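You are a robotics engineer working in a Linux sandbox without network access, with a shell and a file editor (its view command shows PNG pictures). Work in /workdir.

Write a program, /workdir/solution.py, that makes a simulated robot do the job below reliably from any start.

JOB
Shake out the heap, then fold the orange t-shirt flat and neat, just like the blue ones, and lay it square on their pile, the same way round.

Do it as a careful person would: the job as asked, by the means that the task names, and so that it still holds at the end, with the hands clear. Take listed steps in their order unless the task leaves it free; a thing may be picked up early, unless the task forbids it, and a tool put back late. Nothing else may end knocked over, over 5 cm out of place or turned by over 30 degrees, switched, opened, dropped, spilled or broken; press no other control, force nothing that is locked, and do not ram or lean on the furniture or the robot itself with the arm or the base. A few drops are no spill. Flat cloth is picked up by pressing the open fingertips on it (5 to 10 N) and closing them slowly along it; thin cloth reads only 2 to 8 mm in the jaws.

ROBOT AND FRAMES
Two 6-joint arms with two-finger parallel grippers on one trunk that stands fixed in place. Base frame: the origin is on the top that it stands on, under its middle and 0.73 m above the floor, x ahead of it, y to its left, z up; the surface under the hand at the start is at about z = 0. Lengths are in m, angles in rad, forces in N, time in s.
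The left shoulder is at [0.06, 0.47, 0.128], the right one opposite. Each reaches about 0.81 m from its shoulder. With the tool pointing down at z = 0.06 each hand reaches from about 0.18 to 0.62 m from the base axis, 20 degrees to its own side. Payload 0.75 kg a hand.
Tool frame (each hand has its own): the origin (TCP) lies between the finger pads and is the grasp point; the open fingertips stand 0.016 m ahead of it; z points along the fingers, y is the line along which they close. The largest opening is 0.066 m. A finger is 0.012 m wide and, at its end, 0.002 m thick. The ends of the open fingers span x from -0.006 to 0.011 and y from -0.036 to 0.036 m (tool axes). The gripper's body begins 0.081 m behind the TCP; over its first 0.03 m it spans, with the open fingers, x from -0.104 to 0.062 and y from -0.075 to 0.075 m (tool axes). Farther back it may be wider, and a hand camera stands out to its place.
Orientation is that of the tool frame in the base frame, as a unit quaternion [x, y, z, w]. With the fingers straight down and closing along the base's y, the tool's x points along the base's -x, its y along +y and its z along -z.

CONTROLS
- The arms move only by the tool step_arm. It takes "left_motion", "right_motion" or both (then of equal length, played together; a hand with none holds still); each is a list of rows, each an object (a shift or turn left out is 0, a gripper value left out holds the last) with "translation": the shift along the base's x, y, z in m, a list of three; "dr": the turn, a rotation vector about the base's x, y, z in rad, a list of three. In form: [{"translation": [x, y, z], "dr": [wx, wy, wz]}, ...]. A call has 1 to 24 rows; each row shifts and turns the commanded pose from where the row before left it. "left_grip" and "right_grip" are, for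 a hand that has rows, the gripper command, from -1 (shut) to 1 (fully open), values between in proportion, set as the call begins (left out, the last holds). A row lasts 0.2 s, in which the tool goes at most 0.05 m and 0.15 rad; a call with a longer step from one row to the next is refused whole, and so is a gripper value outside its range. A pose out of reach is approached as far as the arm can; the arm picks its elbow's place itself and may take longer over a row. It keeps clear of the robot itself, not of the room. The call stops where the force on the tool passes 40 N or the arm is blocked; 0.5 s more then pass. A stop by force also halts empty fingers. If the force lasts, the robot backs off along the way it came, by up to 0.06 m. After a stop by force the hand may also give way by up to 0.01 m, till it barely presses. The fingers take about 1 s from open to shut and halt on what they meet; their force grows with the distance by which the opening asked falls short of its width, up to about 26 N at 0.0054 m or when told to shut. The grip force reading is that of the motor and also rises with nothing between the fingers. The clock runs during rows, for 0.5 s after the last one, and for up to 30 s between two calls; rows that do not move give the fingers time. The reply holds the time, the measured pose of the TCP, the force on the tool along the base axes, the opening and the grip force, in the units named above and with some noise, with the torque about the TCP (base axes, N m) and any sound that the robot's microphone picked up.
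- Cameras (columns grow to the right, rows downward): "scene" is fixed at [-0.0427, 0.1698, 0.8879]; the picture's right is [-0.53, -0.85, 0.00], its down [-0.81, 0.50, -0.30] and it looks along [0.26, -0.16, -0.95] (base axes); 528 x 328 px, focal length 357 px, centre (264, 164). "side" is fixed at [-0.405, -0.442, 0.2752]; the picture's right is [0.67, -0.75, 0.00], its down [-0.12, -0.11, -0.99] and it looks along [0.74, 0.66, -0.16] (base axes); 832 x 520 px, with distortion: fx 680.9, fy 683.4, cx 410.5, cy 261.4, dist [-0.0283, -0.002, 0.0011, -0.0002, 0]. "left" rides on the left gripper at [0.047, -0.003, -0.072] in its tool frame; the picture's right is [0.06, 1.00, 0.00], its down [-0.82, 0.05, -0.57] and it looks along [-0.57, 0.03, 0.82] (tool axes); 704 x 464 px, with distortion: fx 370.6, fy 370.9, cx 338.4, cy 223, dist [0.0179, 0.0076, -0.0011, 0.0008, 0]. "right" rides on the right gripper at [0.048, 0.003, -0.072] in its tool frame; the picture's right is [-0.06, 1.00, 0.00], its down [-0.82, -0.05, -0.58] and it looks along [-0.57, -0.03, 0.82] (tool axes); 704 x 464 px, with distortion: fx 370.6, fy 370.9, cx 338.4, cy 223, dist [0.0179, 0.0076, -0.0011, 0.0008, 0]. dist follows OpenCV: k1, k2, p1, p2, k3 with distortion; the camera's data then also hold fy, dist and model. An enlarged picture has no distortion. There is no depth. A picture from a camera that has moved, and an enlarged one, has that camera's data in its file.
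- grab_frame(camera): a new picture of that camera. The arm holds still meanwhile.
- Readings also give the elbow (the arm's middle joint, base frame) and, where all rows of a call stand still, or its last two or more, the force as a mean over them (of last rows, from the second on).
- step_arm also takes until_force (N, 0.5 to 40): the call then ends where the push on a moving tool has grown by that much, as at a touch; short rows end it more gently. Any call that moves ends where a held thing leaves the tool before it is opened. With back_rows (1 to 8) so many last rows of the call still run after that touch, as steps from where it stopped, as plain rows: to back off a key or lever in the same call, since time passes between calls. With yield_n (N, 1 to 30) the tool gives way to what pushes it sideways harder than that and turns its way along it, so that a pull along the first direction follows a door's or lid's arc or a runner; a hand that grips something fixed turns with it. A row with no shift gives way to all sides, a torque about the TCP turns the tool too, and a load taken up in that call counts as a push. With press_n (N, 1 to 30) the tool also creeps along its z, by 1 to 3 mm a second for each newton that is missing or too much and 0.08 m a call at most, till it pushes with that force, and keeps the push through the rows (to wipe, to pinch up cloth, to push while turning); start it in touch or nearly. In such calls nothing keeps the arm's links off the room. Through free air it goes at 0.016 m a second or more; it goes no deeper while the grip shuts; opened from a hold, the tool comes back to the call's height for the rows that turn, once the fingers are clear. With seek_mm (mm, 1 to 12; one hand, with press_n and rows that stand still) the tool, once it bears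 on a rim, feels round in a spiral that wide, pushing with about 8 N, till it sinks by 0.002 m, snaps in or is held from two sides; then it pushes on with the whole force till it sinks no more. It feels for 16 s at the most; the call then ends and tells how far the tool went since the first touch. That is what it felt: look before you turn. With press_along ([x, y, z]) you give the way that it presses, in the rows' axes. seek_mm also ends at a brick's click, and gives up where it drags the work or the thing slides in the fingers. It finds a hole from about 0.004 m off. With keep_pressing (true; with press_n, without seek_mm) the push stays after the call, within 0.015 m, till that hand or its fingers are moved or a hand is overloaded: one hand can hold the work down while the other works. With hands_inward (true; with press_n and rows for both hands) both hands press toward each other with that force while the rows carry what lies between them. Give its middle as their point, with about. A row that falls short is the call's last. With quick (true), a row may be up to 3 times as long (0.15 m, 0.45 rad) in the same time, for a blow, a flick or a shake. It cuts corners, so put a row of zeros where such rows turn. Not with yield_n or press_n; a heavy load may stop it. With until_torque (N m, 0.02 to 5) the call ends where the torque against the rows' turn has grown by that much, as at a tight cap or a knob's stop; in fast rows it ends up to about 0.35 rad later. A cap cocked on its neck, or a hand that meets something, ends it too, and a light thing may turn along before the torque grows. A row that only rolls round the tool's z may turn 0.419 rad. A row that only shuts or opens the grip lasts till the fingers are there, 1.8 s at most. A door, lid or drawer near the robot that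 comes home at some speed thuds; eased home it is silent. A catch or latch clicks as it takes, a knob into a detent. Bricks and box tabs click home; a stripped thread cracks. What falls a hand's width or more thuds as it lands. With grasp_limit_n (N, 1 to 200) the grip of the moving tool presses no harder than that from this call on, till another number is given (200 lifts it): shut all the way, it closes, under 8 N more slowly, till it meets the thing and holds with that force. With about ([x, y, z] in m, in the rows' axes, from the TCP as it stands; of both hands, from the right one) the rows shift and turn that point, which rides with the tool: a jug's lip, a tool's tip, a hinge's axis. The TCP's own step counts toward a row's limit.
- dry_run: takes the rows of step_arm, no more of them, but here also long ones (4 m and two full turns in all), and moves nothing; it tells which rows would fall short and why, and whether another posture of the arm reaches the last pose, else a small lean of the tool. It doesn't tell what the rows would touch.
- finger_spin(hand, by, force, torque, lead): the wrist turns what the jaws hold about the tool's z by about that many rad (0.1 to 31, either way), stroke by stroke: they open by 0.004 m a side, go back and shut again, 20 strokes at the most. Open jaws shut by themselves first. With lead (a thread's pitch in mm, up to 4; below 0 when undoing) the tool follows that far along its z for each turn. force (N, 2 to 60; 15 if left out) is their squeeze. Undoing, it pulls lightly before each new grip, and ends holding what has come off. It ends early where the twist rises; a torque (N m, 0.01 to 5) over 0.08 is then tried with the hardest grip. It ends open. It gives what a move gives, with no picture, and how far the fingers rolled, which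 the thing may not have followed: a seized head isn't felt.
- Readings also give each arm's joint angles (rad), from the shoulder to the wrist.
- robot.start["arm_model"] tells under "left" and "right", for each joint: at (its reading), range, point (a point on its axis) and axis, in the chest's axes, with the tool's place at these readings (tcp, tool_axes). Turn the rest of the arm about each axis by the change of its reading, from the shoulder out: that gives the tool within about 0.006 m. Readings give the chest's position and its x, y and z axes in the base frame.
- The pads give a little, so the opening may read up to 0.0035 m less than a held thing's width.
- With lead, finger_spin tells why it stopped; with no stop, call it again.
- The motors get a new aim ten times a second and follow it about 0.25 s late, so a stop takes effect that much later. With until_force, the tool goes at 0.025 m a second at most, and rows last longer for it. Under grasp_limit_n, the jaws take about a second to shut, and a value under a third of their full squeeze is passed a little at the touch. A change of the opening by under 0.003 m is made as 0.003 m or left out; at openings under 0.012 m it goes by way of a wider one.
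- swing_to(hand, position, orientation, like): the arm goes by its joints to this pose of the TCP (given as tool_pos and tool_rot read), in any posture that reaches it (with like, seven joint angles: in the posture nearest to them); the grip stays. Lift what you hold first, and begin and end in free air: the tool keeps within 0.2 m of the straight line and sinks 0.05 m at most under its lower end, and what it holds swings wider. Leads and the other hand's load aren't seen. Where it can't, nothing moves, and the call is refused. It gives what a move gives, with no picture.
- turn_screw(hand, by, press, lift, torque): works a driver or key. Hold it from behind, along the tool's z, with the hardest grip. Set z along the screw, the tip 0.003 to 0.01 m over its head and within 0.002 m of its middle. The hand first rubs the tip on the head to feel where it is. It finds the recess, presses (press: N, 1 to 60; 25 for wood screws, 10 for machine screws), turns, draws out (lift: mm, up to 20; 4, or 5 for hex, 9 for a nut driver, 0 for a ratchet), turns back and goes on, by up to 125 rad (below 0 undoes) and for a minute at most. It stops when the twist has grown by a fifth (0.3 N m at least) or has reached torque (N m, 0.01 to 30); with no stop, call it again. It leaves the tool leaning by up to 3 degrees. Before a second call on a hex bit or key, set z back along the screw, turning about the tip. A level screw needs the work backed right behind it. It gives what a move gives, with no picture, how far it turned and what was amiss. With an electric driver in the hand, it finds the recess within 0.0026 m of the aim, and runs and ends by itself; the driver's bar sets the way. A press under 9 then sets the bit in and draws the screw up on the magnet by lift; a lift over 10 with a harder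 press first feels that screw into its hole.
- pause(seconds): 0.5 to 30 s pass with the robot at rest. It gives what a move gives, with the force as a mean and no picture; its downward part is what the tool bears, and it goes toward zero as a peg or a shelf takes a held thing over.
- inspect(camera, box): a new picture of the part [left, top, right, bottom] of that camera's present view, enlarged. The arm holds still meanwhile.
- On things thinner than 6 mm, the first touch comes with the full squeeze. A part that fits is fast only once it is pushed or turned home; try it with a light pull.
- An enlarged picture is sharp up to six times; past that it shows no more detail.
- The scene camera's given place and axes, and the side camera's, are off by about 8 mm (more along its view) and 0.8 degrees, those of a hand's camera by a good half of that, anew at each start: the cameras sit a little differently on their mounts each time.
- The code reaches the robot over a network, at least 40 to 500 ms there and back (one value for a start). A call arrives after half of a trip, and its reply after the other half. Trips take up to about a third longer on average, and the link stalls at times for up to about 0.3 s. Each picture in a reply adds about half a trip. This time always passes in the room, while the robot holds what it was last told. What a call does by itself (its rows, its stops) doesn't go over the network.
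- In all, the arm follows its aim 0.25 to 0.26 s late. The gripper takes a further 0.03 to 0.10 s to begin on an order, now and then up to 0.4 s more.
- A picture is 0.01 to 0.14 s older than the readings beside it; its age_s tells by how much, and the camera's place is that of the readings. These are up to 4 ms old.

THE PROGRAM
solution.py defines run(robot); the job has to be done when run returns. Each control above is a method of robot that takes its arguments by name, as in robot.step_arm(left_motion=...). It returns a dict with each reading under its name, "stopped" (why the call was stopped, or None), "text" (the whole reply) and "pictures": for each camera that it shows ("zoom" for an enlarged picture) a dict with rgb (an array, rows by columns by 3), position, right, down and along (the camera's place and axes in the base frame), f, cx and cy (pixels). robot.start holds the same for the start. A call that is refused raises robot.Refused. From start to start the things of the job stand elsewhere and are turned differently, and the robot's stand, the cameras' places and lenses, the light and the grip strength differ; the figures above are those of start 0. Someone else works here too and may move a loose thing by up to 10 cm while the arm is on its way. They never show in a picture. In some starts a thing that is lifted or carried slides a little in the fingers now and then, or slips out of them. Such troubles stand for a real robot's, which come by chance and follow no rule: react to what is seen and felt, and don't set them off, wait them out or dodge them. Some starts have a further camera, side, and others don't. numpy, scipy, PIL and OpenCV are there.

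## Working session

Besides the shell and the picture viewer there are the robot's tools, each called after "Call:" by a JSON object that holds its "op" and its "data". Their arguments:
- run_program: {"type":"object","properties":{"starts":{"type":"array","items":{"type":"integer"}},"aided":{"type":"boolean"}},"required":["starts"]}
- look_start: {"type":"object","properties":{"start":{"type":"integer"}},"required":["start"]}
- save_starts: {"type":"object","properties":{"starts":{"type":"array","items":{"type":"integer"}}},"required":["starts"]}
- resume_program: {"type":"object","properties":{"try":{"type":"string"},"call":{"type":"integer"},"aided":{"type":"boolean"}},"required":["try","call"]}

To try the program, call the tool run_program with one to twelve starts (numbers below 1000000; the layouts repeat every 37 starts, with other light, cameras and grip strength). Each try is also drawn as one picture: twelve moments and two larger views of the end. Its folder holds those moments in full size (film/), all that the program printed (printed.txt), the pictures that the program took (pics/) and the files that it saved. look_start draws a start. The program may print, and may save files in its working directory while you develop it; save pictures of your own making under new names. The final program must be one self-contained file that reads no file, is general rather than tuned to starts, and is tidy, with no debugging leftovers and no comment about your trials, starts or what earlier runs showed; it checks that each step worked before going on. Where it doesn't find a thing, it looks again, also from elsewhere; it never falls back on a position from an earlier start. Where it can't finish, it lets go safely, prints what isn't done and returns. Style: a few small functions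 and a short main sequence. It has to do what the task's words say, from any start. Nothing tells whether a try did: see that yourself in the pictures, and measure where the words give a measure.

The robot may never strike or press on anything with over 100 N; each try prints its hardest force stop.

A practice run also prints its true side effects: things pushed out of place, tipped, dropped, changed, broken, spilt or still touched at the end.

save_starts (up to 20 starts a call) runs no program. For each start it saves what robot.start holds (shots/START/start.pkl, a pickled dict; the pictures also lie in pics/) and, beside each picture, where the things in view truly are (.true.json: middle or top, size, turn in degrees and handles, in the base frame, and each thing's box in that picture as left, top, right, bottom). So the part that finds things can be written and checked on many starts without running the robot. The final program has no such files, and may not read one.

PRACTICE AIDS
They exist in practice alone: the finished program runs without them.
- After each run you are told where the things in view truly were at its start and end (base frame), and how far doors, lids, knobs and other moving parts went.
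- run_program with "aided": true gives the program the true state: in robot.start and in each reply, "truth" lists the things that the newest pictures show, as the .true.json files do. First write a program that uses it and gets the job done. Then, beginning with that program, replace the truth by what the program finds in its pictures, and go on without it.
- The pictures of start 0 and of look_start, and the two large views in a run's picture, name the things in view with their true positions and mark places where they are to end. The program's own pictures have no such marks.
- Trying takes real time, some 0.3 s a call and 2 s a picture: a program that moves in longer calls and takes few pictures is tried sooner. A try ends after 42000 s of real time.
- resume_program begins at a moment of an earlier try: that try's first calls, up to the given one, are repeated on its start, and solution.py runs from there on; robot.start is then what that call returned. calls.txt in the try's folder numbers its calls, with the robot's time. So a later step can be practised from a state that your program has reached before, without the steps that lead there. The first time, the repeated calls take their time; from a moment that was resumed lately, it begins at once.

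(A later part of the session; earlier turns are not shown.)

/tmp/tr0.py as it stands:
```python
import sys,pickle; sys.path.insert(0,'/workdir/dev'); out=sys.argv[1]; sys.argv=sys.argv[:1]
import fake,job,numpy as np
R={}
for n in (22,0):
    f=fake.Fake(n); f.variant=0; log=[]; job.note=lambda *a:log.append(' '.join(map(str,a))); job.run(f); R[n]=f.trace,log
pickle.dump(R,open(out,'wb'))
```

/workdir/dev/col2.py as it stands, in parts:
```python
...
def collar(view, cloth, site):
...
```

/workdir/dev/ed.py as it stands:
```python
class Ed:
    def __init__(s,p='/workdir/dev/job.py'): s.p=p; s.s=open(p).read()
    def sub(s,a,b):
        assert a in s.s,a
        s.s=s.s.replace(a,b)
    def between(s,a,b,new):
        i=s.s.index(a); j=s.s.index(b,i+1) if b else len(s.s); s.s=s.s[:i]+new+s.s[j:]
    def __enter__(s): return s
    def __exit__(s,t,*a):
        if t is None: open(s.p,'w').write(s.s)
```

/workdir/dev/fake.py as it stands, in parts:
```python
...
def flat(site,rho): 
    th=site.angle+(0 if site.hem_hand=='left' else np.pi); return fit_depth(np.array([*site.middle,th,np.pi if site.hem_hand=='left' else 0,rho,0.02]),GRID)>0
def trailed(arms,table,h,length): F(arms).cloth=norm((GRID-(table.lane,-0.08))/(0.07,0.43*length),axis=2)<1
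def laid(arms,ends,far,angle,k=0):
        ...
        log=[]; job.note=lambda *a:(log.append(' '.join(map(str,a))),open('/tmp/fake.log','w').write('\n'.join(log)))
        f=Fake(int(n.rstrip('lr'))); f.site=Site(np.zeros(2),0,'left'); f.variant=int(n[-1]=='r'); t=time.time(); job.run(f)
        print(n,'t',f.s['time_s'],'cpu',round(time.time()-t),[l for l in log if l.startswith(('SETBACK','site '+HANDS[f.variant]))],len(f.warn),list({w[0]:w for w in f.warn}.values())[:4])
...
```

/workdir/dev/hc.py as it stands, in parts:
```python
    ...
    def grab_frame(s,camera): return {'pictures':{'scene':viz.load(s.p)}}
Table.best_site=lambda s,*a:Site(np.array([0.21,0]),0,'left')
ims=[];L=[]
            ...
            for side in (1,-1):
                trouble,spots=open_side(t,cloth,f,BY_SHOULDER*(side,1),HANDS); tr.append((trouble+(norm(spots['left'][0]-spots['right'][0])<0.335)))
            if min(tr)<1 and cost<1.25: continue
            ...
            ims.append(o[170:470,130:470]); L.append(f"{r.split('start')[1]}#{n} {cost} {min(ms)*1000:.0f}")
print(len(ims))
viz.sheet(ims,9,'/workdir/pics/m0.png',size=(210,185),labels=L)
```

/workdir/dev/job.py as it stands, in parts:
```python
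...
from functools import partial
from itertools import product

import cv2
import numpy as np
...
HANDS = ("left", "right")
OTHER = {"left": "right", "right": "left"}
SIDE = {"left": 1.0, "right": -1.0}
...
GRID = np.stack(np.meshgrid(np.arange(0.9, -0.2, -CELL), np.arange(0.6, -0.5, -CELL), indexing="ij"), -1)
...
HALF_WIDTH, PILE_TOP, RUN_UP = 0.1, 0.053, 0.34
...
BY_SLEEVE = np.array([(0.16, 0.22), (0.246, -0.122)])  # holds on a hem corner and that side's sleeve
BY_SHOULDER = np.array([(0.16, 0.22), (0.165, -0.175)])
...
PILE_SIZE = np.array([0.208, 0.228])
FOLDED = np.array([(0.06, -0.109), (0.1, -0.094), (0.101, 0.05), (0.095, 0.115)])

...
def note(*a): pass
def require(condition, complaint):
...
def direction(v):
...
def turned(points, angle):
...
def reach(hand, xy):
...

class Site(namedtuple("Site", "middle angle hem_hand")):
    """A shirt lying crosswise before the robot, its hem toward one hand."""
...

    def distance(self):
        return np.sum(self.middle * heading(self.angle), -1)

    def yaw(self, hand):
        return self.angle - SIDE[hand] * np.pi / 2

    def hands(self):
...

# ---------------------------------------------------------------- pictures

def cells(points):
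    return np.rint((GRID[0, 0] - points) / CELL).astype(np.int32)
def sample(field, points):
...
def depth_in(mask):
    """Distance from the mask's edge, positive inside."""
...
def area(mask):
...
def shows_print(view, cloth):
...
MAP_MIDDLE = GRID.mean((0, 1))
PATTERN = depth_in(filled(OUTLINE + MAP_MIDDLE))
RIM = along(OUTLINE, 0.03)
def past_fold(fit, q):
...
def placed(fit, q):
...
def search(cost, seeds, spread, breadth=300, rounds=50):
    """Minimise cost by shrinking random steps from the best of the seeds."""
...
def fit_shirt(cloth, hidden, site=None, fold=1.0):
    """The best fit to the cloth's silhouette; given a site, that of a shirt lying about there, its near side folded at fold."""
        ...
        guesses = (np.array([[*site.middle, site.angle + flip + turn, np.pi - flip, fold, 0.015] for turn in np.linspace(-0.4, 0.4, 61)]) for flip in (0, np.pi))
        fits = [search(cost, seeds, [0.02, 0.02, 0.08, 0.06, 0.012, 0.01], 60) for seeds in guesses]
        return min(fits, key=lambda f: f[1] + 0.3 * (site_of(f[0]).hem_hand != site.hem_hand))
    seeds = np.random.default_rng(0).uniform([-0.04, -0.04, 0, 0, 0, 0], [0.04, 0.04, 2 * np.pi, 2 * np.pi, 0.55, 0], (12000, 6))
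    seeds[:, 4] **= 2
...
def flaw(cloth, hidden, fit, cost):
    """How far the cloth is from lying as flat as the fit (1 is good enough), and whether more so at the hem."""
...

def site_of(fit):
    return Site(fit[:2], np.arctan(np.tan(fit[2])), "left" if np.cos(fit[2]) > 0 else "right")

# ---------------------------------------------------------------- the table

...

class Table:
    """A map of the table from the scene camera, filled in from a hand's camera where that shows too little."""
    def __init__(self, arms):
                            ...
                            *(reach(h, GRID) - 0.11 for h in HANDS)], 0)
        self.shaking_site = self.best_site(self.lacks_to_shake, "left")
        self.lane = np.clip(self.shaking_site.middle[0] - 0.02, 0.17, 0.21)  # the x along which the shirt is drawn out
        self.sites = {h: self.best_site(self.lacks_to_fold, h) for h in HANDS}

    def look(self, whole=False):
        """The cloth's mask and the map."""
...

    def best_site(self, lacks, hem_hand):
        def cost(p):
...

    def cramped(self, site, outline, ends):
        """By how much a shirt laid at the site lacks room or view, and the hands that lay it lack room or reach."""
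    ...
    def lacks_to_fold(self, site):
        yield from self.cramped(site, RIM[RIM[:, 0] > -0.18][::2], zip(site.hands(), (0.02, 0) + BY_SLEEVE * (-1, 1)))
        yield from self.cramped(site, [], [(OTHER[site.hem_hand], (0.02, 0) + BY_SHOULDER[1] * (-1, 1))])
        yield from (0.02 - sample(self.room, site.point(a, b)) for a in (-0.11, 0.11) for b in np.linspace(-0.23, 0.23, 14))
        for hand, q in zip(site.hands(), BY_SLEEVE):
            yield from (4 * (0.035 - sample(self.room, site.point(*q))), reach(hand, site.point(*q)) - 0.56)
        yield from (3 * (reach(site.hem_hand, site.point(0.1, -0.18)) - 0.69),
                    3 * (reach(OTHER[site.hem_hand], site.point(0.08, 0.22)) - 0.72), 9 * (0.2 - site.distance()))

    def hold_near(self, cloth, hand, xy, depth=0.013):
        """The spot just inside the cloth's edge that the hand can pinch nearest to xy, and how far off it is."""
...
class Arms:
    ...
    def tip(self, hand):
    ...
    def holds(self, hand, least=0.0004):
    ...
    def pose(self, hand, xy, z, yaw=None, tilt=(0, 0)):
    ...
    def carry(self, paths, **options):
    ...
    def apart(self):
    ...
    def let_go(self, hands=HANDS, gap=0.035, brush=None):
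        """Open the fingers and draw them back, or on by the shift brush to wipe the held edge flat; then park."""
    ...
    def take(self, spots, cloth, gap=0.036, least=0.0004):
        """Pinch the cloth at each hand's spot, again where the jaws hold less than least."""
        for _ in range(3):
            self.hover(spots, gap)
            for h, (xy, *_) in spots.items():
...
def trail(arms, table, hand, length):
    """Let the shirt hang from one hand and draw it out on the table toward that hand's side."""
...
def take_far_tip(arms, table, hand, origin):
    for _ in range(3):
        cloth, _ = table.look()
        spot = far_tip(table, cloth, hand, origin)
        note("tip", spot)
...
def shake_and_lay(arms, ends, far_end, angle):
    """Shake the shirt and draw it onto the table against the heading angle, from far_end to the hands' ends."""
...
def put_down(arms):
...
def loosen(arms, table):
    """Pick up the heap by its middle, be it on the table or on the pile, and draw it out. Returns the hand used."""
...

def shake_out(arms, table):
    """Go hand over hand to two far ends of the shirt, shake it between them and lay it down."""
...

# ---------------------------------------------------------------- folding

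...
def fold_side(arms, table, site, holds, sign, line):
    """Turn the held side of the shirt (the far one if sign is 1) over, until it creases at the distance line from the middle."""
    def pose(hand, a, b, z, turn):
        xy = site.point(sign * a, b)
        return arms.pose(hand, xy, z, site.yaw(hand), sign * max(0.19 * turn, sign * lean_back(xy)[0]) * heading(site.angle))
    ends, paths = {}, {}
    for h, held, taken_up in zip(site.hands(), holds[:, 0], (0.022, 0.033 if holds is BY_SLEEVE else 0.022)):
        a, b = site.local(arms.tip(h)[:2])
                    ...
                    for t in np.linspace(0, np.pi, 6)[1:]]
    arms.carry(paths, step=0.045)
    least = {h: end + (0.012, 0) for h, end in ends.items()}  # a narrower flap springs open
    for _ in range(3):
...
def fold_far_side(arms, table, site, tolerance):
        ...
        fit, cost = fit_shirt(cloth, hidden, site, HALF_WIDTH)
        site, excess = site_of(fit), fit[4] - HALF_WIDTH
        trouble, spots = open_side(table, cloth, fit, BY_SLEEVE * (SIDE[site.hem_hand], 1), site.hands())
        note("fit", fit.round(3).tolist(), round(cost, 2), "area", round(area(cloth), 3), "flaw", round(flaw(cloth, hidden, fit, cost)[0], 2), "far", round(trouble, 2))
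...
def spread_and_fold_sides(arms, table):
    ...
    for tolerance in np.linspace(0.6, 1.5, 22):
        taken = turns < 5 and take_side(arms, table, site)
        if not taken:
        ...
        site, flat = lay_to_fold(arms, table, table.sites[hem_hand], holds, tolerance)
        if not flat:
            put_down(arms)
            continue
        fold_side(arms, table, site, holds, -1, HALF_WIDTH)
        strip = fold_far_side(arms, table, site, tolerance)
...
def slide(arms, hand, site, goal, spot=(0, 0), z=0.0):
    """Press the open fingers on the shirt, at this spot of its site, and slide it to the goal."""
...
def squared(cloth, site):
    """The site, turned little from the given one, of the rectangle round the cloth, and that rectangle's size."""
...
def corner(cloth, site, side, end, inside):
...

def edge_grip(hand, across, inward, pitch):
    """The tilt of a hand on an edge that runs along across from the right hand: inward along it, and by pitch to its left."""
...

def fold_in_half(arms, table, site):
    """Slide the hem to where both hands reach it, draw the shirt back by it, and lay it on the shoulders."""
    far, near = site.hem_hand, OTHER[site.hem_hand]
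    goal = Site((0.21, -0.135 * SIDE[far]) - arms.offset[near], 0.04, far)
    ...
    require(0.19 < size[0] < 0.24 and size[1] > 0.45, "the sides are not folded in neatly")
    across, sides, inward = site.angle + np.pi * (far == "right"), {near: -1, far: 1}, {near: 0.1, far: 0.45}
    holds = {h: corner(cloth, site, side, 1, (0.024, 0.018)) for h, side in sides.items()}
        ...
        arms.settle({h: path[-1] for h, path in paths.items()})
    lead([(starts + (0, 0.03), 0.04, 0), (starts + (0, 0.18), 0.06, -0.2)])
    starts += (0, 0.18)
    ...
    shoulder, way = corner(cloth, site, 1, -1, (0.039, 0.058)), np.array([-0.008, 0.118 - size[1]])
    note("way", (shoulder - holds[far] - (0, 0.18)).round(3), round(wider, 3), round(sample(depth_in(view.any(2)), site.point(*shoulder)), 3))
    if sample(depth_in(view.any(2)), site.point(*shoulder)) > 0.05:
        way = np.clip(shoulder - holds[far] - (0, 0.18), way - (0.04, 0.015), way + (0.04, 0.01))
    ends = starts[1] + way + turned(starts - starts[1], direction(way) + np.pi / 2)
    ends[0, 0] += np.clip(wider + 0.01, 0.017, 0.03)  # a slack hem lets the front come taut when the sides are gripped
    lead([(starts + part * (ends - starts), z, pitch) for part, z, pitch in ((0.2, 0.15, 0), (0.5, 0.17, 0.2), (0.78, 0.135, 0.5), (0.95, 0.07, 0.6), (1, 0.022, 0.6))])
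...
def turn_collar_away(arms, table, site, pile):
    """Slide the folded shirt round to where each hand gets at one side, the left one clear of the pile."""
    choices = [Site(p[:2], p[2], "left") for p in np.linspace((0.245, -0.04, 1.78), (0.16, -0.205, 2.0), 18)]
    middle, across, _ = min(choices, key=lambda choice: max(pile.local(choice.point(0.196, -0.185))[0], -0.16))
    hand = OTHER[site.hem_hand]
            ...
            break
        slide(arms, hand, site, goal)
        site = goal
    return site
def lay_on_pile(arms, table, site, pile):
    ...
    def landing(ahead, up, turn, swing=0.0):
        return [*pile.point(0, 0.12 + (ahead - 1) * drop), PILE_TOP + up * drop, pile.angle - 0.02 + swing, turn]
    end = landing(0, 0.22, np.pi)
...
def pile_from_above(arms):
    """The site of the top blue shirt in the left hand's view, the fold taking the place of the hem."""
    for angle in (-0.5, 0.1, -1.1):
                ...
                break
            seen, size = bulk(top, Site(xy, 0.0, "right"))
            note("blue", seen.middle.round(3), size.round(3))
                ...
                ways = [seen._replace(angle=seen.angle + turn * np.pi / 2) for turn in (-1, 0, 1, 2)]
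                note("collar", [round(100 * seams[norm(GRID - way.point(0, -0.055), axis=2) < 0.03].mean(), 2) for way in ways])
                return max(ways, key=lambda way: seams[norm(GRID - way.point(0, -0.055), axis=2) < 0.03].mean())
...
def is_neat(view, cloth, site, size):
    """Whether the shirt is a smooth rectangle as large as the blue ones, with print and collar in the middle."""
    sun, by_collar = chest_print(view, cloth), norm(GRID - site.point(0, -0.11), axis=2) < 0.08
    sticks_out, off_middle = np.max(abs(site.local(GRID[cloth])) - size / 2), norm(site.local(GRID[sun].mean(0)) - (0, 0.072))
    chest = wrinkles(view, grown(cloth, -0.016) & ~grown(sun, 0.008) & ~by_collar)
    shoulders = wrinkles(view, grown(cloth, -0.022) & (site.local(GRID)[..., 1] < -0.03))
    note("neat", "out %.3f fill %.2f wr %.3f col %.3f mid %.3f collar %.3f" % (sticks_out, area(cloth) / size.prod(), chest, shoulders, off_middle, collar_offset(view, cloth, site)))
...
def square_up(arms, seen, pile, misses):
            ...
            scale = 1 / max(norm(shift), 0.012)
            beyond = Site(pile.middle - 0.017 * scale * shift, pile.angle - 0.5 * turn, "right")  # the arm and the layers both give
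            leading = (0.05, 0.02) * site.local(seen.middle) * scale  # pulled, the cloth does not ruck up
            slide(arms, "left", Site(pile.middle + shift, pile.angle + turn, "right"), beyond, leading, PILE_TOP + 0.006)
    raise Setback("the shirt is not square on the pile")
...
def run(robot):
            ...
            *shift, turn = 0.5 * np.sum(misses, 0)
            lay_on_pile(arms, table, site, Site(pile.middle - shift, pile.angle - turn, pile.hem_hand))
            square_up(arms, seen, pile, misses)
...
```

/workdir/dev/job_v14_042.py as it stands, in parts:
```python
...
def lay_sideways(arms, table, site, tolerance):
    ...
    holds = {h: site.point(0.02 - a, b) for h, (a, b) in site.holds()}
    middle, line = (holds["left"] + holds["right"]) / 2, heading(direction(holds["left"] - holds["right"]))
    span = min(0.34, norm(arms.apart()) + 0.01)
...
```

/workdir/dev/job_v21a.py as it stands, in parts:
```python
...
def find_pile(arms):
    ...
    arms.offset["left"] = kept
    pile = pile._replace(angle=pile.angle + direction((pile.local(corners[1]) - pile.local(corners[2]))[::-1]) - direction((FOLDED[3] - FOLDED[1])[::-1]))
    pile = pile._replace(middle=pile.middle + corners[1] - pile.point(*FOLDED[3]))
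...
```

```bash
cd /workdir; PYTHONPATH=dev python3 - <<'EOF'
from ed import Ed
with Ed() as e:
    e.sub("from itertools import product\n","from itertools import product\nfrom operator import itemgetter\n")
    e.between('class Site(','    def distance(self)','''class Site(namedtuple("Site", "middle angle")):
    """Where a shirt lies, with axes across and along it. Spread out, it lies crosswise, its hem toward the left hand."""

    def point(self, across, lengthwise):
        return self.middle + turned(np.array([across, lengthwise]), self.angle)

    def local(self, xy):
        return turned(xy - self.middle, -self.angle)

''')
    e.between('\n    def yaw(self, hand)','\n\n# ---------------------------------------------------------------- pictures','')
    e.sub("FOLDED = np.array([(0.06, -0.109), (0.1, -0.094), (0.101, 0.05), (0.095, 0.115)])","FOLDED = np.array([(0.06, 0.109), (0.1, 0.094), (0.101, -0.05), (0.095, -0.115)])  # one side of a blue shirt, from collar to fold")
    e.between('        fits = [search(cost, seeds','    seeds = np.random.default_rng(0).uniform([-0.04','''        (fit, error), (_, if_reversed) = (search(cost, seeds, [0.02, 0.02, 0.08, 0.06, 0.012, 0.01], 60) for seeds in guesses)
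        return fit, error if error < if_reversed + 0.3 else np.inf
''')
    e.between('def site_of(fit)','# ---------------------------------------------------------------- the table','')
    e.sub('self.shaking_site = self.best_site(self.lacks_to_shake, "left")','self.shaking_site, self.folding_site = best_site(self.lacks_to_shake), best_site(self.lacks_to_fold)')
    e.sub('        self.sites = {h: self.best_site(self.lacks_to_fold, h) for h in HANDS}\n','')
    e.between('    def best_site(self','    def cramped(','')
    e.sub('class Table:','''def best_site(lacks):
    """The site at which the shortcomings that lacks yields are least."""
    def cost(p):
        return np.sum(np.maximum(list(lacks(Site(p[..., :2], p[..., 2]))), 0) ** 2, 0) + 1e-3 * p[..., 2] ** 2
    seeds = np.random.default_rng(0).uniform([0.1, -0.2, -0.8], [0.4, 0.2, 0.8], (2000, 3))
    p, _ = search(cost, seeds, [0.01, 0.01, 0.05], 40, 20)
    note("site", p.round(3), round(_ * 1000, 1))
    return Site(p[:2], p[2])


class Table:''')
    e.sub("zip(site.hands(), (0.02, 0) + BY_SLEEVE","zip(HANDS, (0.02, 0) + BY_SLEEVE")
    e.sub("[(OTHER[site.hem_hand], (0.02, 0)",'[("right", (0.02, 0)')
    e.sub("for hand, q in zip(site.hands(), BY_SLEEVE)","for hand, q in zip(HANDS, BY_SLEEVE)")
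    e.sub("reach(site.hem_hand, site.point(0.1",'reach("left", site.point(0.1')
    e.sub("reach(OTHER[site.hem_hand], site.point(0.08",'reach("right", site.point(0.08')
    e.between('def shake_out(','# ---------------------------------------------------------------- folding','''def open_hold(table, cloth, fit, hand, hold):
    """How badly this hold on the flat shirt lies for the hand, and the spot to pinch for it."""
    (d,), (normal,) = past_fold(fit, hold[None])
    doubled = abs(d.item()) * (sample(PATTERN, hold - 2 * d * normal + MAP_MIDDLE) > -0.01)
    buried = abs(sample(depth_in(cloth), placed(fit, RIM[norm(RIM - hold, axis=1) < 0.06]))).mean()
    spot, miss = table.hold_near(cloth, hand, placed(fit, hold[None])[0])
    return doubled + buried + miss, spot


def open_side(table, cloth, fit, holds):
    """How badly these two holds lie for the hands (1 is too bad), and the hands' spots."""
    troubles, (left, right) = zip(*(open_hold(table, cloth, fit, *pair) for pair in zip(HANDS, holds)))
    trouble = 5 * sum(troubles) + 1.5 * max(0, reach("left", left) - 0.55, reach("right", right) - 0.55)
    crowded = norm(left - right) < norm(holds[0] - holds[1]) - 0.06 or left[1] < right[1] - 0.15
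    return trouble + crowded, {"left": (left, direction(right - left)), "right": (right, direction(left - right))}


def take_first_end(arms, table):
    """Pinch an end of the shirt, if its outline allows it one that brings the hem to the left hand. Returns the hand."""
    cloth, view = table.look()
    if area(cloth & table.free) < 0.05:
        return take_far_tip(arms, table, "right", (table.lane, 0.4 * SIDE[loosen(arms, table)]))
    (fit, cost), (hem, shoulder) = fit_shirt(cloth, table.hidden(cloth, view)), BY_SHOULDER
    for hand, hold in ("left", hem), ("right", shoulder), ("right", hem):
        trouble, spot = min((open_hold(table, cloth, fit, hand, hold * (side, 1)) for side in (1, -1)), key=itemgetter(0))
        note("end", hand, hold is hem, round(cost, 2), round(trouble, 3), spot.round(3))
        if cost < 0.9 and trouble < 0.042:
            if arms.take({hand: (spot, None)}, cloth, 0.04):
                return hand
            arms.let_go([hand])
    return take_far_tip(arms, table, "right", (-0.5, 0))


def shake_out(arms, table):
    """Go hand over hand to two far ends of the shirt, shake it between them and lay it down."""
    site, hand = table.shaking_site, take_first_end(arms, table)
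    trail(arms, table, hand, 0.53)
    take_far_tip(arms, table, OTHER[hand], (table.lane, 0.4 * SIDE[hand]))
    span = min(0.52, norm(arms.apart()) + 0.45 * arms.tip(hand)[2])
    note("span", round(span, 3))
    shake_and_lay(arms, {h: site.point(-0.11, SIDE[h] * span / 2) for h in HANDS}, site.point(0.24, 0), site.angle)
    put_down(arms)


def take_side(arms, table, site):
    """Pinch one side of the shirt at its hem and shoulder; of a shirt laid at a site, the far side. True if that works."""
    for _ in range(2):
        cloth, view = table.look()
        if area(cloth) < 0.07:
            break
        hidden = table.hidden(cloth, view) | (site.local(GRID)[..., 0] < -0.08 if site else False)
        fit, cost = fit_shirt(cloth, hidden, site)
        trouble, spots = min((open_side(table, cloth, fit, BY_SHOULDER * (side, 1)) for side in ((1,) if site else (1, -1))), key=itemgetter(0))
        note("fit", fit.round(3).tolist(), round(cost, 2), "area", round(area(cloth), 3), "flaw", round(flaw(cloth, hidden, fit, cost)[0], 2), "side", round(trouble, 2))
        if cost > (1.9 if site else 1.25) or trouble > 1:
            break
        if arms.take(spots, cloth):
            return True
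        arms.let_go()
    return False


def lay_sideways(arms, site, pinched, slant):
    """Shake the shirt, its held side drawn taut from the length pinched, and lay it at the site.

    By slant, the hem is held higher, so that the shoulders do not roll in."""
    ends = np.array([site.point(0.02 - a, b) for a, b in BY_SHOULDER])
    full = norm(ends[0] - ends[1])
    note("hold", False, round(pinched, 3))
    ends = ends.mean(0) + np.clip(full, pinched + 0.01, pinched + 0.028) / full * (ends - ends.mean(0))
    shake_and_lay(arms, dict(zip(HANDS, ends)), site.point(0.265, -0.128), site.angle - slant)


def lay_to_fold(arms, table, tolerance):
    """Lay down the shirt that is held by one side. Returns where it lies, and whether flat on its front."""
    site, pinched, slant = table.folding_site, norm(arms.apart()), 0.03
    for _ in range(2):
        lay_sideways(arms, site, pinched, slant)
        cloth, view = table.look()
        hidden = table.hidden(cloth, view) | (site.local(GRID)[..., 0] < -0.1)
        fit, cost = fit_shirt(cloth, hidden, site)
        laid, (rumpled, at_hem) = Site(fit[:2], fit[2]), flaw(cloth, hidden, fit, cost)
        astray = max(norm(laid.local(arms.tip(h)[:2]) - (0.02 - a, b)) for h, (a, b) in zip(HANDS, BY_SHOULDER))
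        note("laid", fit.round(3).tolist(), round(cost, 2), "s", slant, "flaw", round(rumpled, 2), "astray", round(astray, 3), "print", shows_print(view, cloth), "apart", round(norm(arms.apart()), 3))
        foldable = astray < 0.075 and pinched > 0.38 - 0.02 * tolerance and not shows_print(view, cloth)
        if not foldable or not tolerance < rumpled < 2.5:
            break
        slant += -0.06 if at_hem else 0.08
    return laid, foldable and rumpled < tolerance


''')
    e.sub("site.yaw(hand), sign","site.angle - SIDE[hand] * np.pi / 2, sign")
    e.sub("zip(site.hands(), holds[:, 0],","zip(HANDS, holds[:, 0],")
    e.sub("site, excess = site_of(fit), fit[4]","site, excess = Site(fit[:2], fit[2]), fit[4]")
    e.sub("BY_SLEEVE * (SIDE[site.hem_hand], 1), site.hands())","BY_SLEEVE)")
    e.between('        taken = turns < 5','        if not flat:','''        if turns == 5 or not take_side(arms, table, site):
            site, turns = None, 0
            shake_out(arms, table)
            continue
        turns += 1
        site, flat = lay_to_fold(arms, table, tolerance)
''')
    e.sub("fold_side(arms, table, site, holds, -1, HALF_WIDTH)","fold_side(arms, table, site, BY_SHOULDER, -1, HALF_WIDTH)")
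    e.between('def edge_grip(','def fold_in_half(','')
    e.between('    far, near = site.hem_hand','    cloth, _ = table.look()\n    site, size = squared(cloth, goal)','''    goal = Site((0.21, -0.135) - arms.offset["right"], 0.04)
    slide(arms, "right", site, goal, (0, -0.13))
''')
    e.between('    across, sides, inward = site.angle','        arms.carry(paths, step=0.045)\n        arms.settle','''
    def tilt(hand, toward_hem):
        return turned(np.array([-0.45 if hand == "left" else 0.1, toward_hem]), site.angle)

    def lead(way):
        paths = {h: [arms.pose(h, site.point(*q[i]), z, site.angle, tilt(h, pitch)) for q, z, pitch in way] for i, h in enumerate(HANDS)}
''')
    e.sub('''    lead([(starts + (0, 0.03), 0.04, 0)''','''    holds = {h: corner(cloth, site, SIDE[h], 1, (0.024, 0.018)) for h in HANDS}
    wider = sum(SIDE[h] * (holds[h] - corner(cloth, site, SIDE[h], -1, (0.028, 0.058)))[0] for h in HANDS)
    require(arms.take({h: (site.point(*q), site.angle, tilt(h, -0.12)) for h, q in holds.items()}, cloth, 0.045, 0.0015),
            "the hem could not be picked up")
    starts = np.array([site.local(arms.tip(h)[:2]) for h in HANDS])
    lead([(starts + (0, 0.03), 0.04, 0)''')
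    e.sub("holds[far]",'holds["left"]')
    e.sub("ends = starts[1] + way + turned(starts - starts[1],","ends = starts[0] + way + turned(starts - starts[0],")
    e.sub("ends[0, 0] += np.clip","ends[1, 0] += np.clip")
    e.sub('Site(p[:2], p[2], "left") for p','Site(p[:2], p[2]) for p')
    e.between('    middle, across, _ = min(choices','    for _ in range(3):\n        site, _ = squared','''    middle, angle = min(choices, key=lambda choice: max(pile.local(choice.point(0.196, -0.185))[0], -0.16))
    goal = Site(middle - arms.offset["right"], angle)
''')
    e.sub("slide(arms, hand, site, goal)\n",'slide(arms, "right", site, goal)\n')
    e.sub("pile.point(0, 0.12 + (ahead - 1) * drop)","pile.point(0, (1 - ahead) * drop - 0.12)")
    e.sub("in the left hand's view, the fold taking the place of the hem.","in the left hand's view; its second axis points to the collar.")
    e.sub('Site(xy, 0.0, "right")','Site(xy, 0.0)')
    e.sub("way.point(0, -0.055)","way.point(0, 0.055)")
    e.sub("norm(GRID - site.point(0, -0.11), axis=2)","norm(GRID - site.point(0, 0.11), axis=2)")
    e.sub("- (0, 0.072))","- (0, -0.072))")
    e.sub("(site.local(GRID)[..., 1] < -0.03)","(site.local(GRID)[..., 1] > 0.03)")
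    e.sub('pile.angle - 0.5 * turn, "right")','pile.angle - 0.5 * turn)')
    e.sub('pile.angle + turn, "right")','pile.angle + turn)')
    e.sub('pile.angle - turn, pile.hem_hand)','pile.angle - turn)')
with Ed('/workdir/dev/fake.py') as e:
    e.sub("th=site.angle+(0 if site.hem_hand=='left' else np.pi)","th=site.angle"); e.sub("np.pi if site.hem_hand=='left' else 0","np.pi"); e.sub("Site(np.zeros(2),0,'left')","Site(np.zeros(2),0)")
EOF
grep -n "hem_hand\|site_of\|hands()" dev/job.py; timeout 550 python3 -u /tmp/tr0.py /tmp/tr_b.pkl; python3 -c "
import pickle,numpy as np
A=pickle.load(open('/tmp/tr_a.pkl','rb'));B=pickle.load(open('/tmp/tr_b.pkl','rb'))
for n in A:
  for h in A[n][0]:
    a,b=np.array(A[n][0][h]),np.array(B[n][0][h]); m=min(len(a),len(b)); print(n,h,len(a),len(b),abs(a[:m]-b[:m]).max(),abs(a[-m:]-b[-m:]).max())
print('\n'.join(l[:110] for l in B[22][1] if not l.startswith(('sight','crease'))))"; cat dev/sqt.py
```

```text
import sys; sys.path.insert(0,'/workdir/dev')
import job
from res import *
class A:
    def go(s,*a,**k): pass
    def parked(s,h): pass
job.note=lambda *a:print(name,*a[1:],end=' ')
def sl(*a,**k): raise Setback('slide')
job.slide=sl
for name,pic,seen,l in surveys(sys.argv[1]):
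    job.survey=lambda a,xy,z:top_view(pic,z)
    try: job.square_up(A(),seen,seen,[]); print('OK')
    except Setback as e: print(str(e)[-8:])Traceback (most recent call last):
  File "/tmp/tr0.py", line 5, in <module>
    f=fake.Fake(n); f.variant=0; log=[]; job.note=lambda *a:log.append(' '.join(map(str,a))); job.run(f); R[n]=f.trace,log
                                                                                              ~~~~~~~^^^
  File "/workdir/dev/job.py", line 1176, in run
    site = fold_in_half(arms, table, spread_and_fold_sides(arms, table))
                                     ~~~~~~~~~~~~~~~~~~~~~^^^^^^^^^^^^^
  File "/workdir/dev/job.py", line 828, in spread_and_fold_sides
    shake_out(arms, table)
    ~~~~~~~~~^^^^^^^^^^^^^
  File "/workdir/dev/job.py", line 714, in shake_out
    trail(arms, table, hand, 0.53)
    ~~~~~^^^^^^^^^^^^^^^^^^^^^^^^^
  File "/workdir/dev/fake.py", line 54, in w
    def w(*a,**k): r=f(*a,**k); fn(*a,**k); return r
                     ~^^^^^^^^
  File "/workdir/dev/job.py", line 617, in trail
    arms.carry({hand: [arms.pose(hand, (table.lane + 0.04 * (y < -0.3), -y * SIDE[hand]), z) for y, z in way]}, step=0.07)
                                                                             ~~~~^^^^^^
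KeyError: None
Traceback (most recent call last):
  File "<string>", line 3, in <module>
    A=pickle.load(open('/tmp/tr_a.pkl','rb'));B=pickle.load(open('/tmp/tr_b.pkl','rb'))
                                                            ~~~~^^^^^^^^^^^^^^^^^^^^^^
FileNotFoundError: [Errno 2] No such file or directory: '/tmp/tr_b.pkl'
```

```bash
cd /workdir; PYTHONPATH=dev python3 - <<'EOF'
from ed import Ed
with Ed() as e:
    e.between('def take_first_end(','    trail(arms, table, hand, 0.53)','''def take_known_end(arms, table, cloth, view):
    """Pinch a hem corner or a shoulder, such that shaking brings the hem to the left hand. Returns the hand used, or None."""
    (fit, cost), (hem, shoulder) = fit_shirt(cloth, table.hidden(cloth, view)), BY_SHOULDER
    for hand, hold in ("left", hem), ("right", shoulder), ("right", hem):
        trouble, spot = min((open_hold(table, cloth, fit, hand, hold * (side, 1)) for side in (1, -1)), key=itemgetter(0))
        note("end", hand, hold is hem, round(cost, 2), round(trouble, 3), spot.round(3))
        if cost < 0.9 and trouble < 0.042:
            if arms.take({hand: (spot, None)}, cloth, 0.04):
                return hand
            arms.let_go([hand])
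    return None


def shake_out(arms, table):
    """Go hand over hand to two far ends of the shirt, shake it between them and lay it down."""
    site, (cloth, view) = table.shaking_site, table.look()
    heaped = area(cloth & table.free) < 0.05
    hand = None if heaped else take_known_end(arms, table, cloth, view)
    if not hand:
        hand, origin = "right", (table.lane, 0.4 * SIDE[loosen(arms, table)]) if heaped else (-0.5, 0)
        take_far_tip(arms, table, hand, origin)
''')
    e.sub("pile.angle + direction((pile.local(corners[1]) - pile.local(corners[2]))[::-1]) - direction((FOLDED[3] - FOLDED[1])[::-1]))","pile.angle + direction(pile.local(corners[2]) - pile.local(corners[1])) - direction(FOLDED[1] - FOLDED[3]))")
EOF
timeout 550 python3 -u /tmp/tr0.py /tmp/tr_b.pkl; cat > /tmp/cmp.py <<'EOF'
import pickle,numpy as np,sys
A=pickle.load(open(sys.argv[1],'rb'));B=pickle.load(open(sys.argv[2],'rb'))
for n in A:
  for h in A[n][0]:
    a,b=np.array(A[n][0][h]),np.array(B[n][0][h]); m=min(len(a),len(b)); print(n,h,len(a),len(b),abs(a[:m]-b[:m]).max(),abs(a[-m:]-b[-m:]).max())
print('\n'.join(l[:110] for l in B[22][1] if not l.startswith(('sight','crease'))))
EOF
python3 /tmp/cmp.py /tmp/tr_a.pkl /tmp/tr_b.pkl; cat dev/res.py; grep -ln "hem_hand\|site_of\|Site(" dev/*.py | grep -v job_v
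```

```text
Done: the orange shirt lies folded on the pile.
Done: the orange shirt lies folded on the pile.
22 left 592 592 0.0 0.0
22 right 627 627 0.0 0.0
0 left 592 592 0.0 0.0
0 right 631 631 0.0 0.0
site [ 0.212  0.023 -0.   ] 0.0
site [ 0.206 -0.004  0.191] 0.8
tip [0.1969 0.0663]
tip [0.1965 0.1304]
span 0.52
fit [0.168, 0.023, 0.875, 2.268, 0.066, 0.0] 0.02 area 0.121 flaw 0.13 side 0.19
hold False 0.385
laid [0.205, -0.004, 0.193, 3.125, 1.0, 0.015] 0.02 s 0.03 flaw 0.03 astray 0.001 print True apart 0.395
fit [0.205, -0.004, 0.192, 3.112, 1.001, 0.016] 0.02 area 0.18 flaw 0.07 side 0.04
hold False 0.402
laid [0.205, -0.004, 0.193, 3.125, 1.0, 0.015] 0.02 s 0.03 flaw 0.03 astray 0.009 print False apart 0.412
fit [0.204, -0.004, 0.19, 3.147, 0.098, 0.017] 0.01 area 0.138 flaw 0.07 far 0.08
strip [ 0.199 -0.128] 0.03 [0.207 0.474] fill 0.93
way [-0.03  -0.551] 0.026 0.253
blue [0.569 0.244] [0.191 0.219]
blue [0.573 0.247] [0.192 0.219]
collar [np.float32(0.67), np.float32(1.81), np.float32(0.59), np.float32(0.66)]
pile [0.549 0.242] 43.3 seen [0.573 0.247] 0.74
packet [ 0.228 -0.042] 1.803 [0.204 0.248] fill 0.97
span 0.138 0.168 -0.0
short 0.011
"""res.py GLOB [cols W]: the survey pictures of each result, as maps round the shirt"""
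import sys,re,glob; sys.path.insert(0,'/workdir/dev')
import viz
from at import pictures
from job import *
def surveys(globs):
    for r in sorted(sum([glob.glob('/workdir/runs/'+g) for g in globs.split(',')],[])):
        name=r.split('/')[-1]; P=pictures(name)
        for l in open(r+'/log.txt'):
            m=re.match(r'(\d+) grab_frame camera=left',l)
            if m: n=int(m[1])
            m=re.match(r'pile .* seen \[(.*?)\] (\S+)',l)
            if m: seen=Site(np.array(m[1].split(),float),float(m[2]),'right')
            if l.startswith('result'): yield name.replace('_start','_')+'#%d'%n,viz.load(P[n][0]),seen,l
if __name__=='__main__':
    cols,W=(int(x) for x in sys.argv[2:4]) if len(sys.argv)>2 else (6,330); ims=[];L=[]
    for name,pic,seen,l in surveys(sys.argv[1]):
        a,b=np.meshgrid(np.linspace(-.16,.16,W),np.linspace(-.16,.16,W)); xy=seen.middle+turned(np.dstack([a,-b]),seen.angle)
        uv=project(pic,np.dstack([xy,np.full(a.shape,PILE_TOP+0.015)])).astype('f4')-0.5
        ims.append(cv2.remap(pic['rgb'][:,:,::-1].copy(),uv[...,0],uv[...,1],cv2.INTER_CUBIC)); L.append(name)
    viz.sheet(ims,cols,'/workdir/pics/m0.png',labels=L)
dev/batch.py
dev/col2.py
dev/fake.py
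dev/farv.py
dev/fb.py
dev/gr.py
dev/hc.py
dev/hl.py
dev/job.py
dev/judge.py
dev/landcheck.py
dev/layset.py
dev/lc2.py
dev/len.py
dev/pv.py
dev/rel.py
dev/res.py
dev/rl.py
dev/tr.py
```

```bash
cd /workdir; sed -i "s/float(m\[2\]),'right')/float(m[2]))/" dev/res.py; timeout 200 python3 dev/sqt.py '048*' | cut -c1-200; grep -h "^neat" runs/048*/log.txt | head -4; PYTHONPATH=dev python3 - <<'EOF'
from ed import Ed
with Ed('/workdir/dev/hc.py') as e:
    e.sub("Table.best_site=lambda s,*a:Site(np.array([0.21,0]),0,'left')","job.best_site=lambda *a:Site(np.array([0.21,0]),0)")
    e.sub(",HANDS); tr.append",");  tr.append")
    e.between("            ms=[]","print(len(ims))","""            got=[]; a.take=lambda spots,*x:(got.append(spots),True)[1]
            h=take_known_end(a,t,cloth,view)
            if h: q=cells(got[0][h][0]); cv2.circle(o,(int(q[1]),int(q[0])),7,(255,255,255) if h=='left' else (255,0,0),3)
            ims.append(o[170:470,130:470]); L.append(f"{r.split('start')[1]}#{n} {cost} {h}")
""")
EOF
timeout 500 python3 dev/hc.py '046*,047*,048*'
```

```text
048_226#182 [ 0.01  -0.002] -0.04 [0.22  0.221] edge 0.018 blue 0.0000 048_226#182 out 0.010 fill 1.01 wr 0.017 col 0.029 mid 0.010 collar 0.000 OK
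048_231#184 [-0.011 -0.008] -0.19 [0.232 0.229] edge 0.033 blue 0.0000 048_231#184 out 0.010 fill 1.00 wr 0.036 col 0.064 mid 0.017 collar 0.016 not neat
048_238#209 [-0.017 -0.014] -0.1 [0.221 0.216] edge 0.029 blue 0.0009 048_238#209 out 0.007 fill 1.00 wr 0.038 col 0.051 mid 0.009 collar 0.046 not neat
048_245#187 [ 0.003 -0.021] 0.05 [0.229 0.225] edge 0.025 blue 0.0026 048_245#187 out 0.014 fill 1.00 wr 0.039 col 0.053 mid 0.017 collar 0.030 not neat
048_246#159 [-0.006  0.003] 0.01 [0.216 0.226] edge 0.011 blue 0.0000 048_246#159 out 0.007 fill 1.00 wr 0.025 col 0.039 mid 0.010 collar 0.032 not neat
048_249#159 [0.001 0.003] 0.04 [0.229 0.219] edge 0.013 blue 0.0000 048_249#159 out 0.009 fill 1.00 wr 0.020 col 0.026 mid 0.007 collar 0.014 not neat
neat out 0.010 fill 1.01 wr 0.017 col 0.029 mid 0.010 collar 0.000
neat out 0.010 fill 1.00 wr 0.036 col 0.064 mid 0.017 collar 0.016
neat out 0.007 fill 1.00 wr 0.038 col 0.051 mid 0.009 collar 0.046
neat out 0.014 fill 1.00 wr 0.039 col 0.053 mid 0.017 collar 0.030
51
```

View /workdir/pics/m0.png

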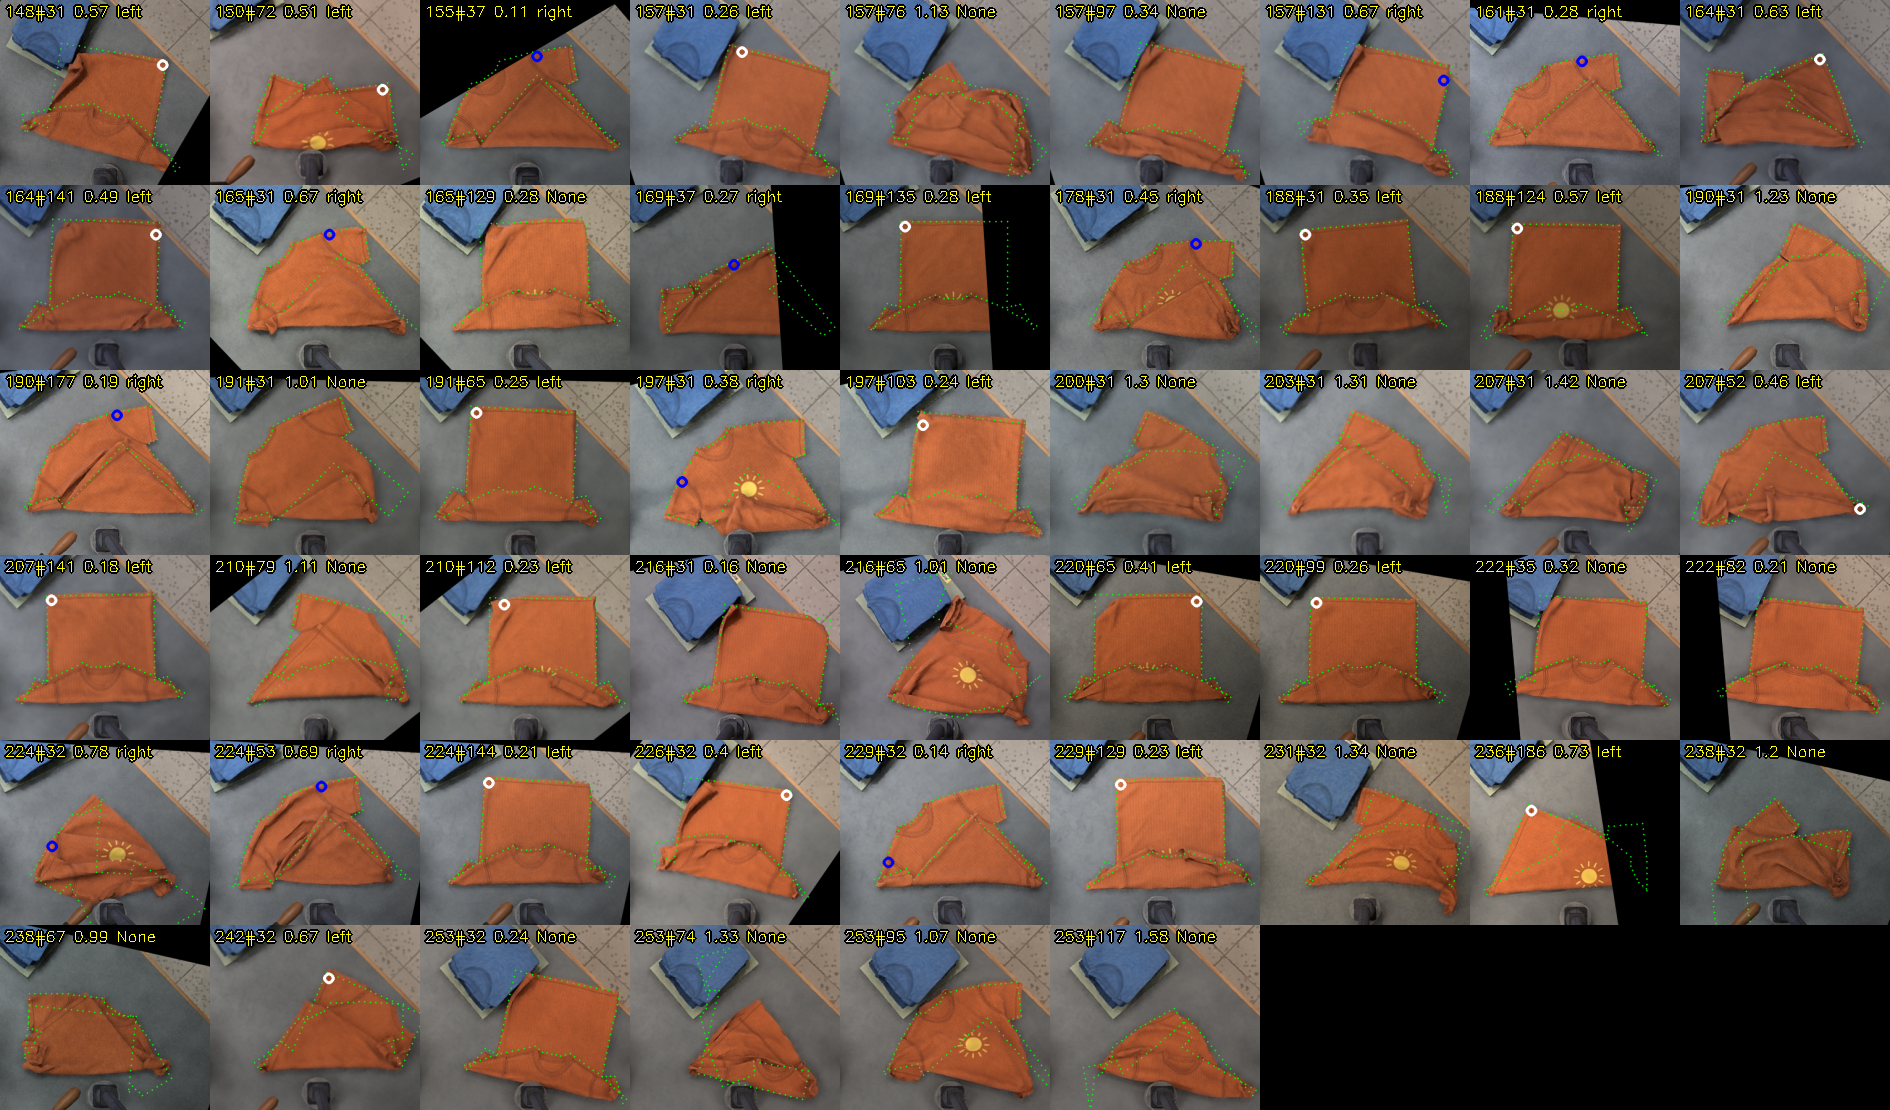

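```bash
cd /workdir; PYTHONPATH=dev python3 - <<'EOF'
from ed import Ed
with Ed() as e:
    e.sub("    return doubled + buried + miss, spot","    return 5 * (doubled + buried + miss) + 1.5 * max(0, reach(hand, spot) - 0.55), spot")
    e.sub("lies for the hand, and the spot","lies for the hand (1 is too bad), and the spot")
    e.sub("""    trouble = 5 * sum(troubles) + 1.5 * max(0, reach("left", left) - 0.55, reach("right", right) - 0.55)\n""","")
    e.sub("return trouble + crowded,","return sum(troubles) + crowded,")
    e.sub("How badly these two holds lie for the hands (1 is too bad), and","How badly these two holds lie for the two hands, and")
    e.sub('for hand, hold in ("left", hem), ("right", shoulder), ("right", hem):','for hand, hold, most in ("left", hem, 0.2), ("right", shoulder, 0.25), ("left", hem, 0.8):')
    e.sub("if cost < 0.9 and trouble < 0.042:","if cost < 1.25 and trouble < most:")
EOF
timeout 500 python3 dev/hc.py '046*,047*,048*'
```

```text
51
```

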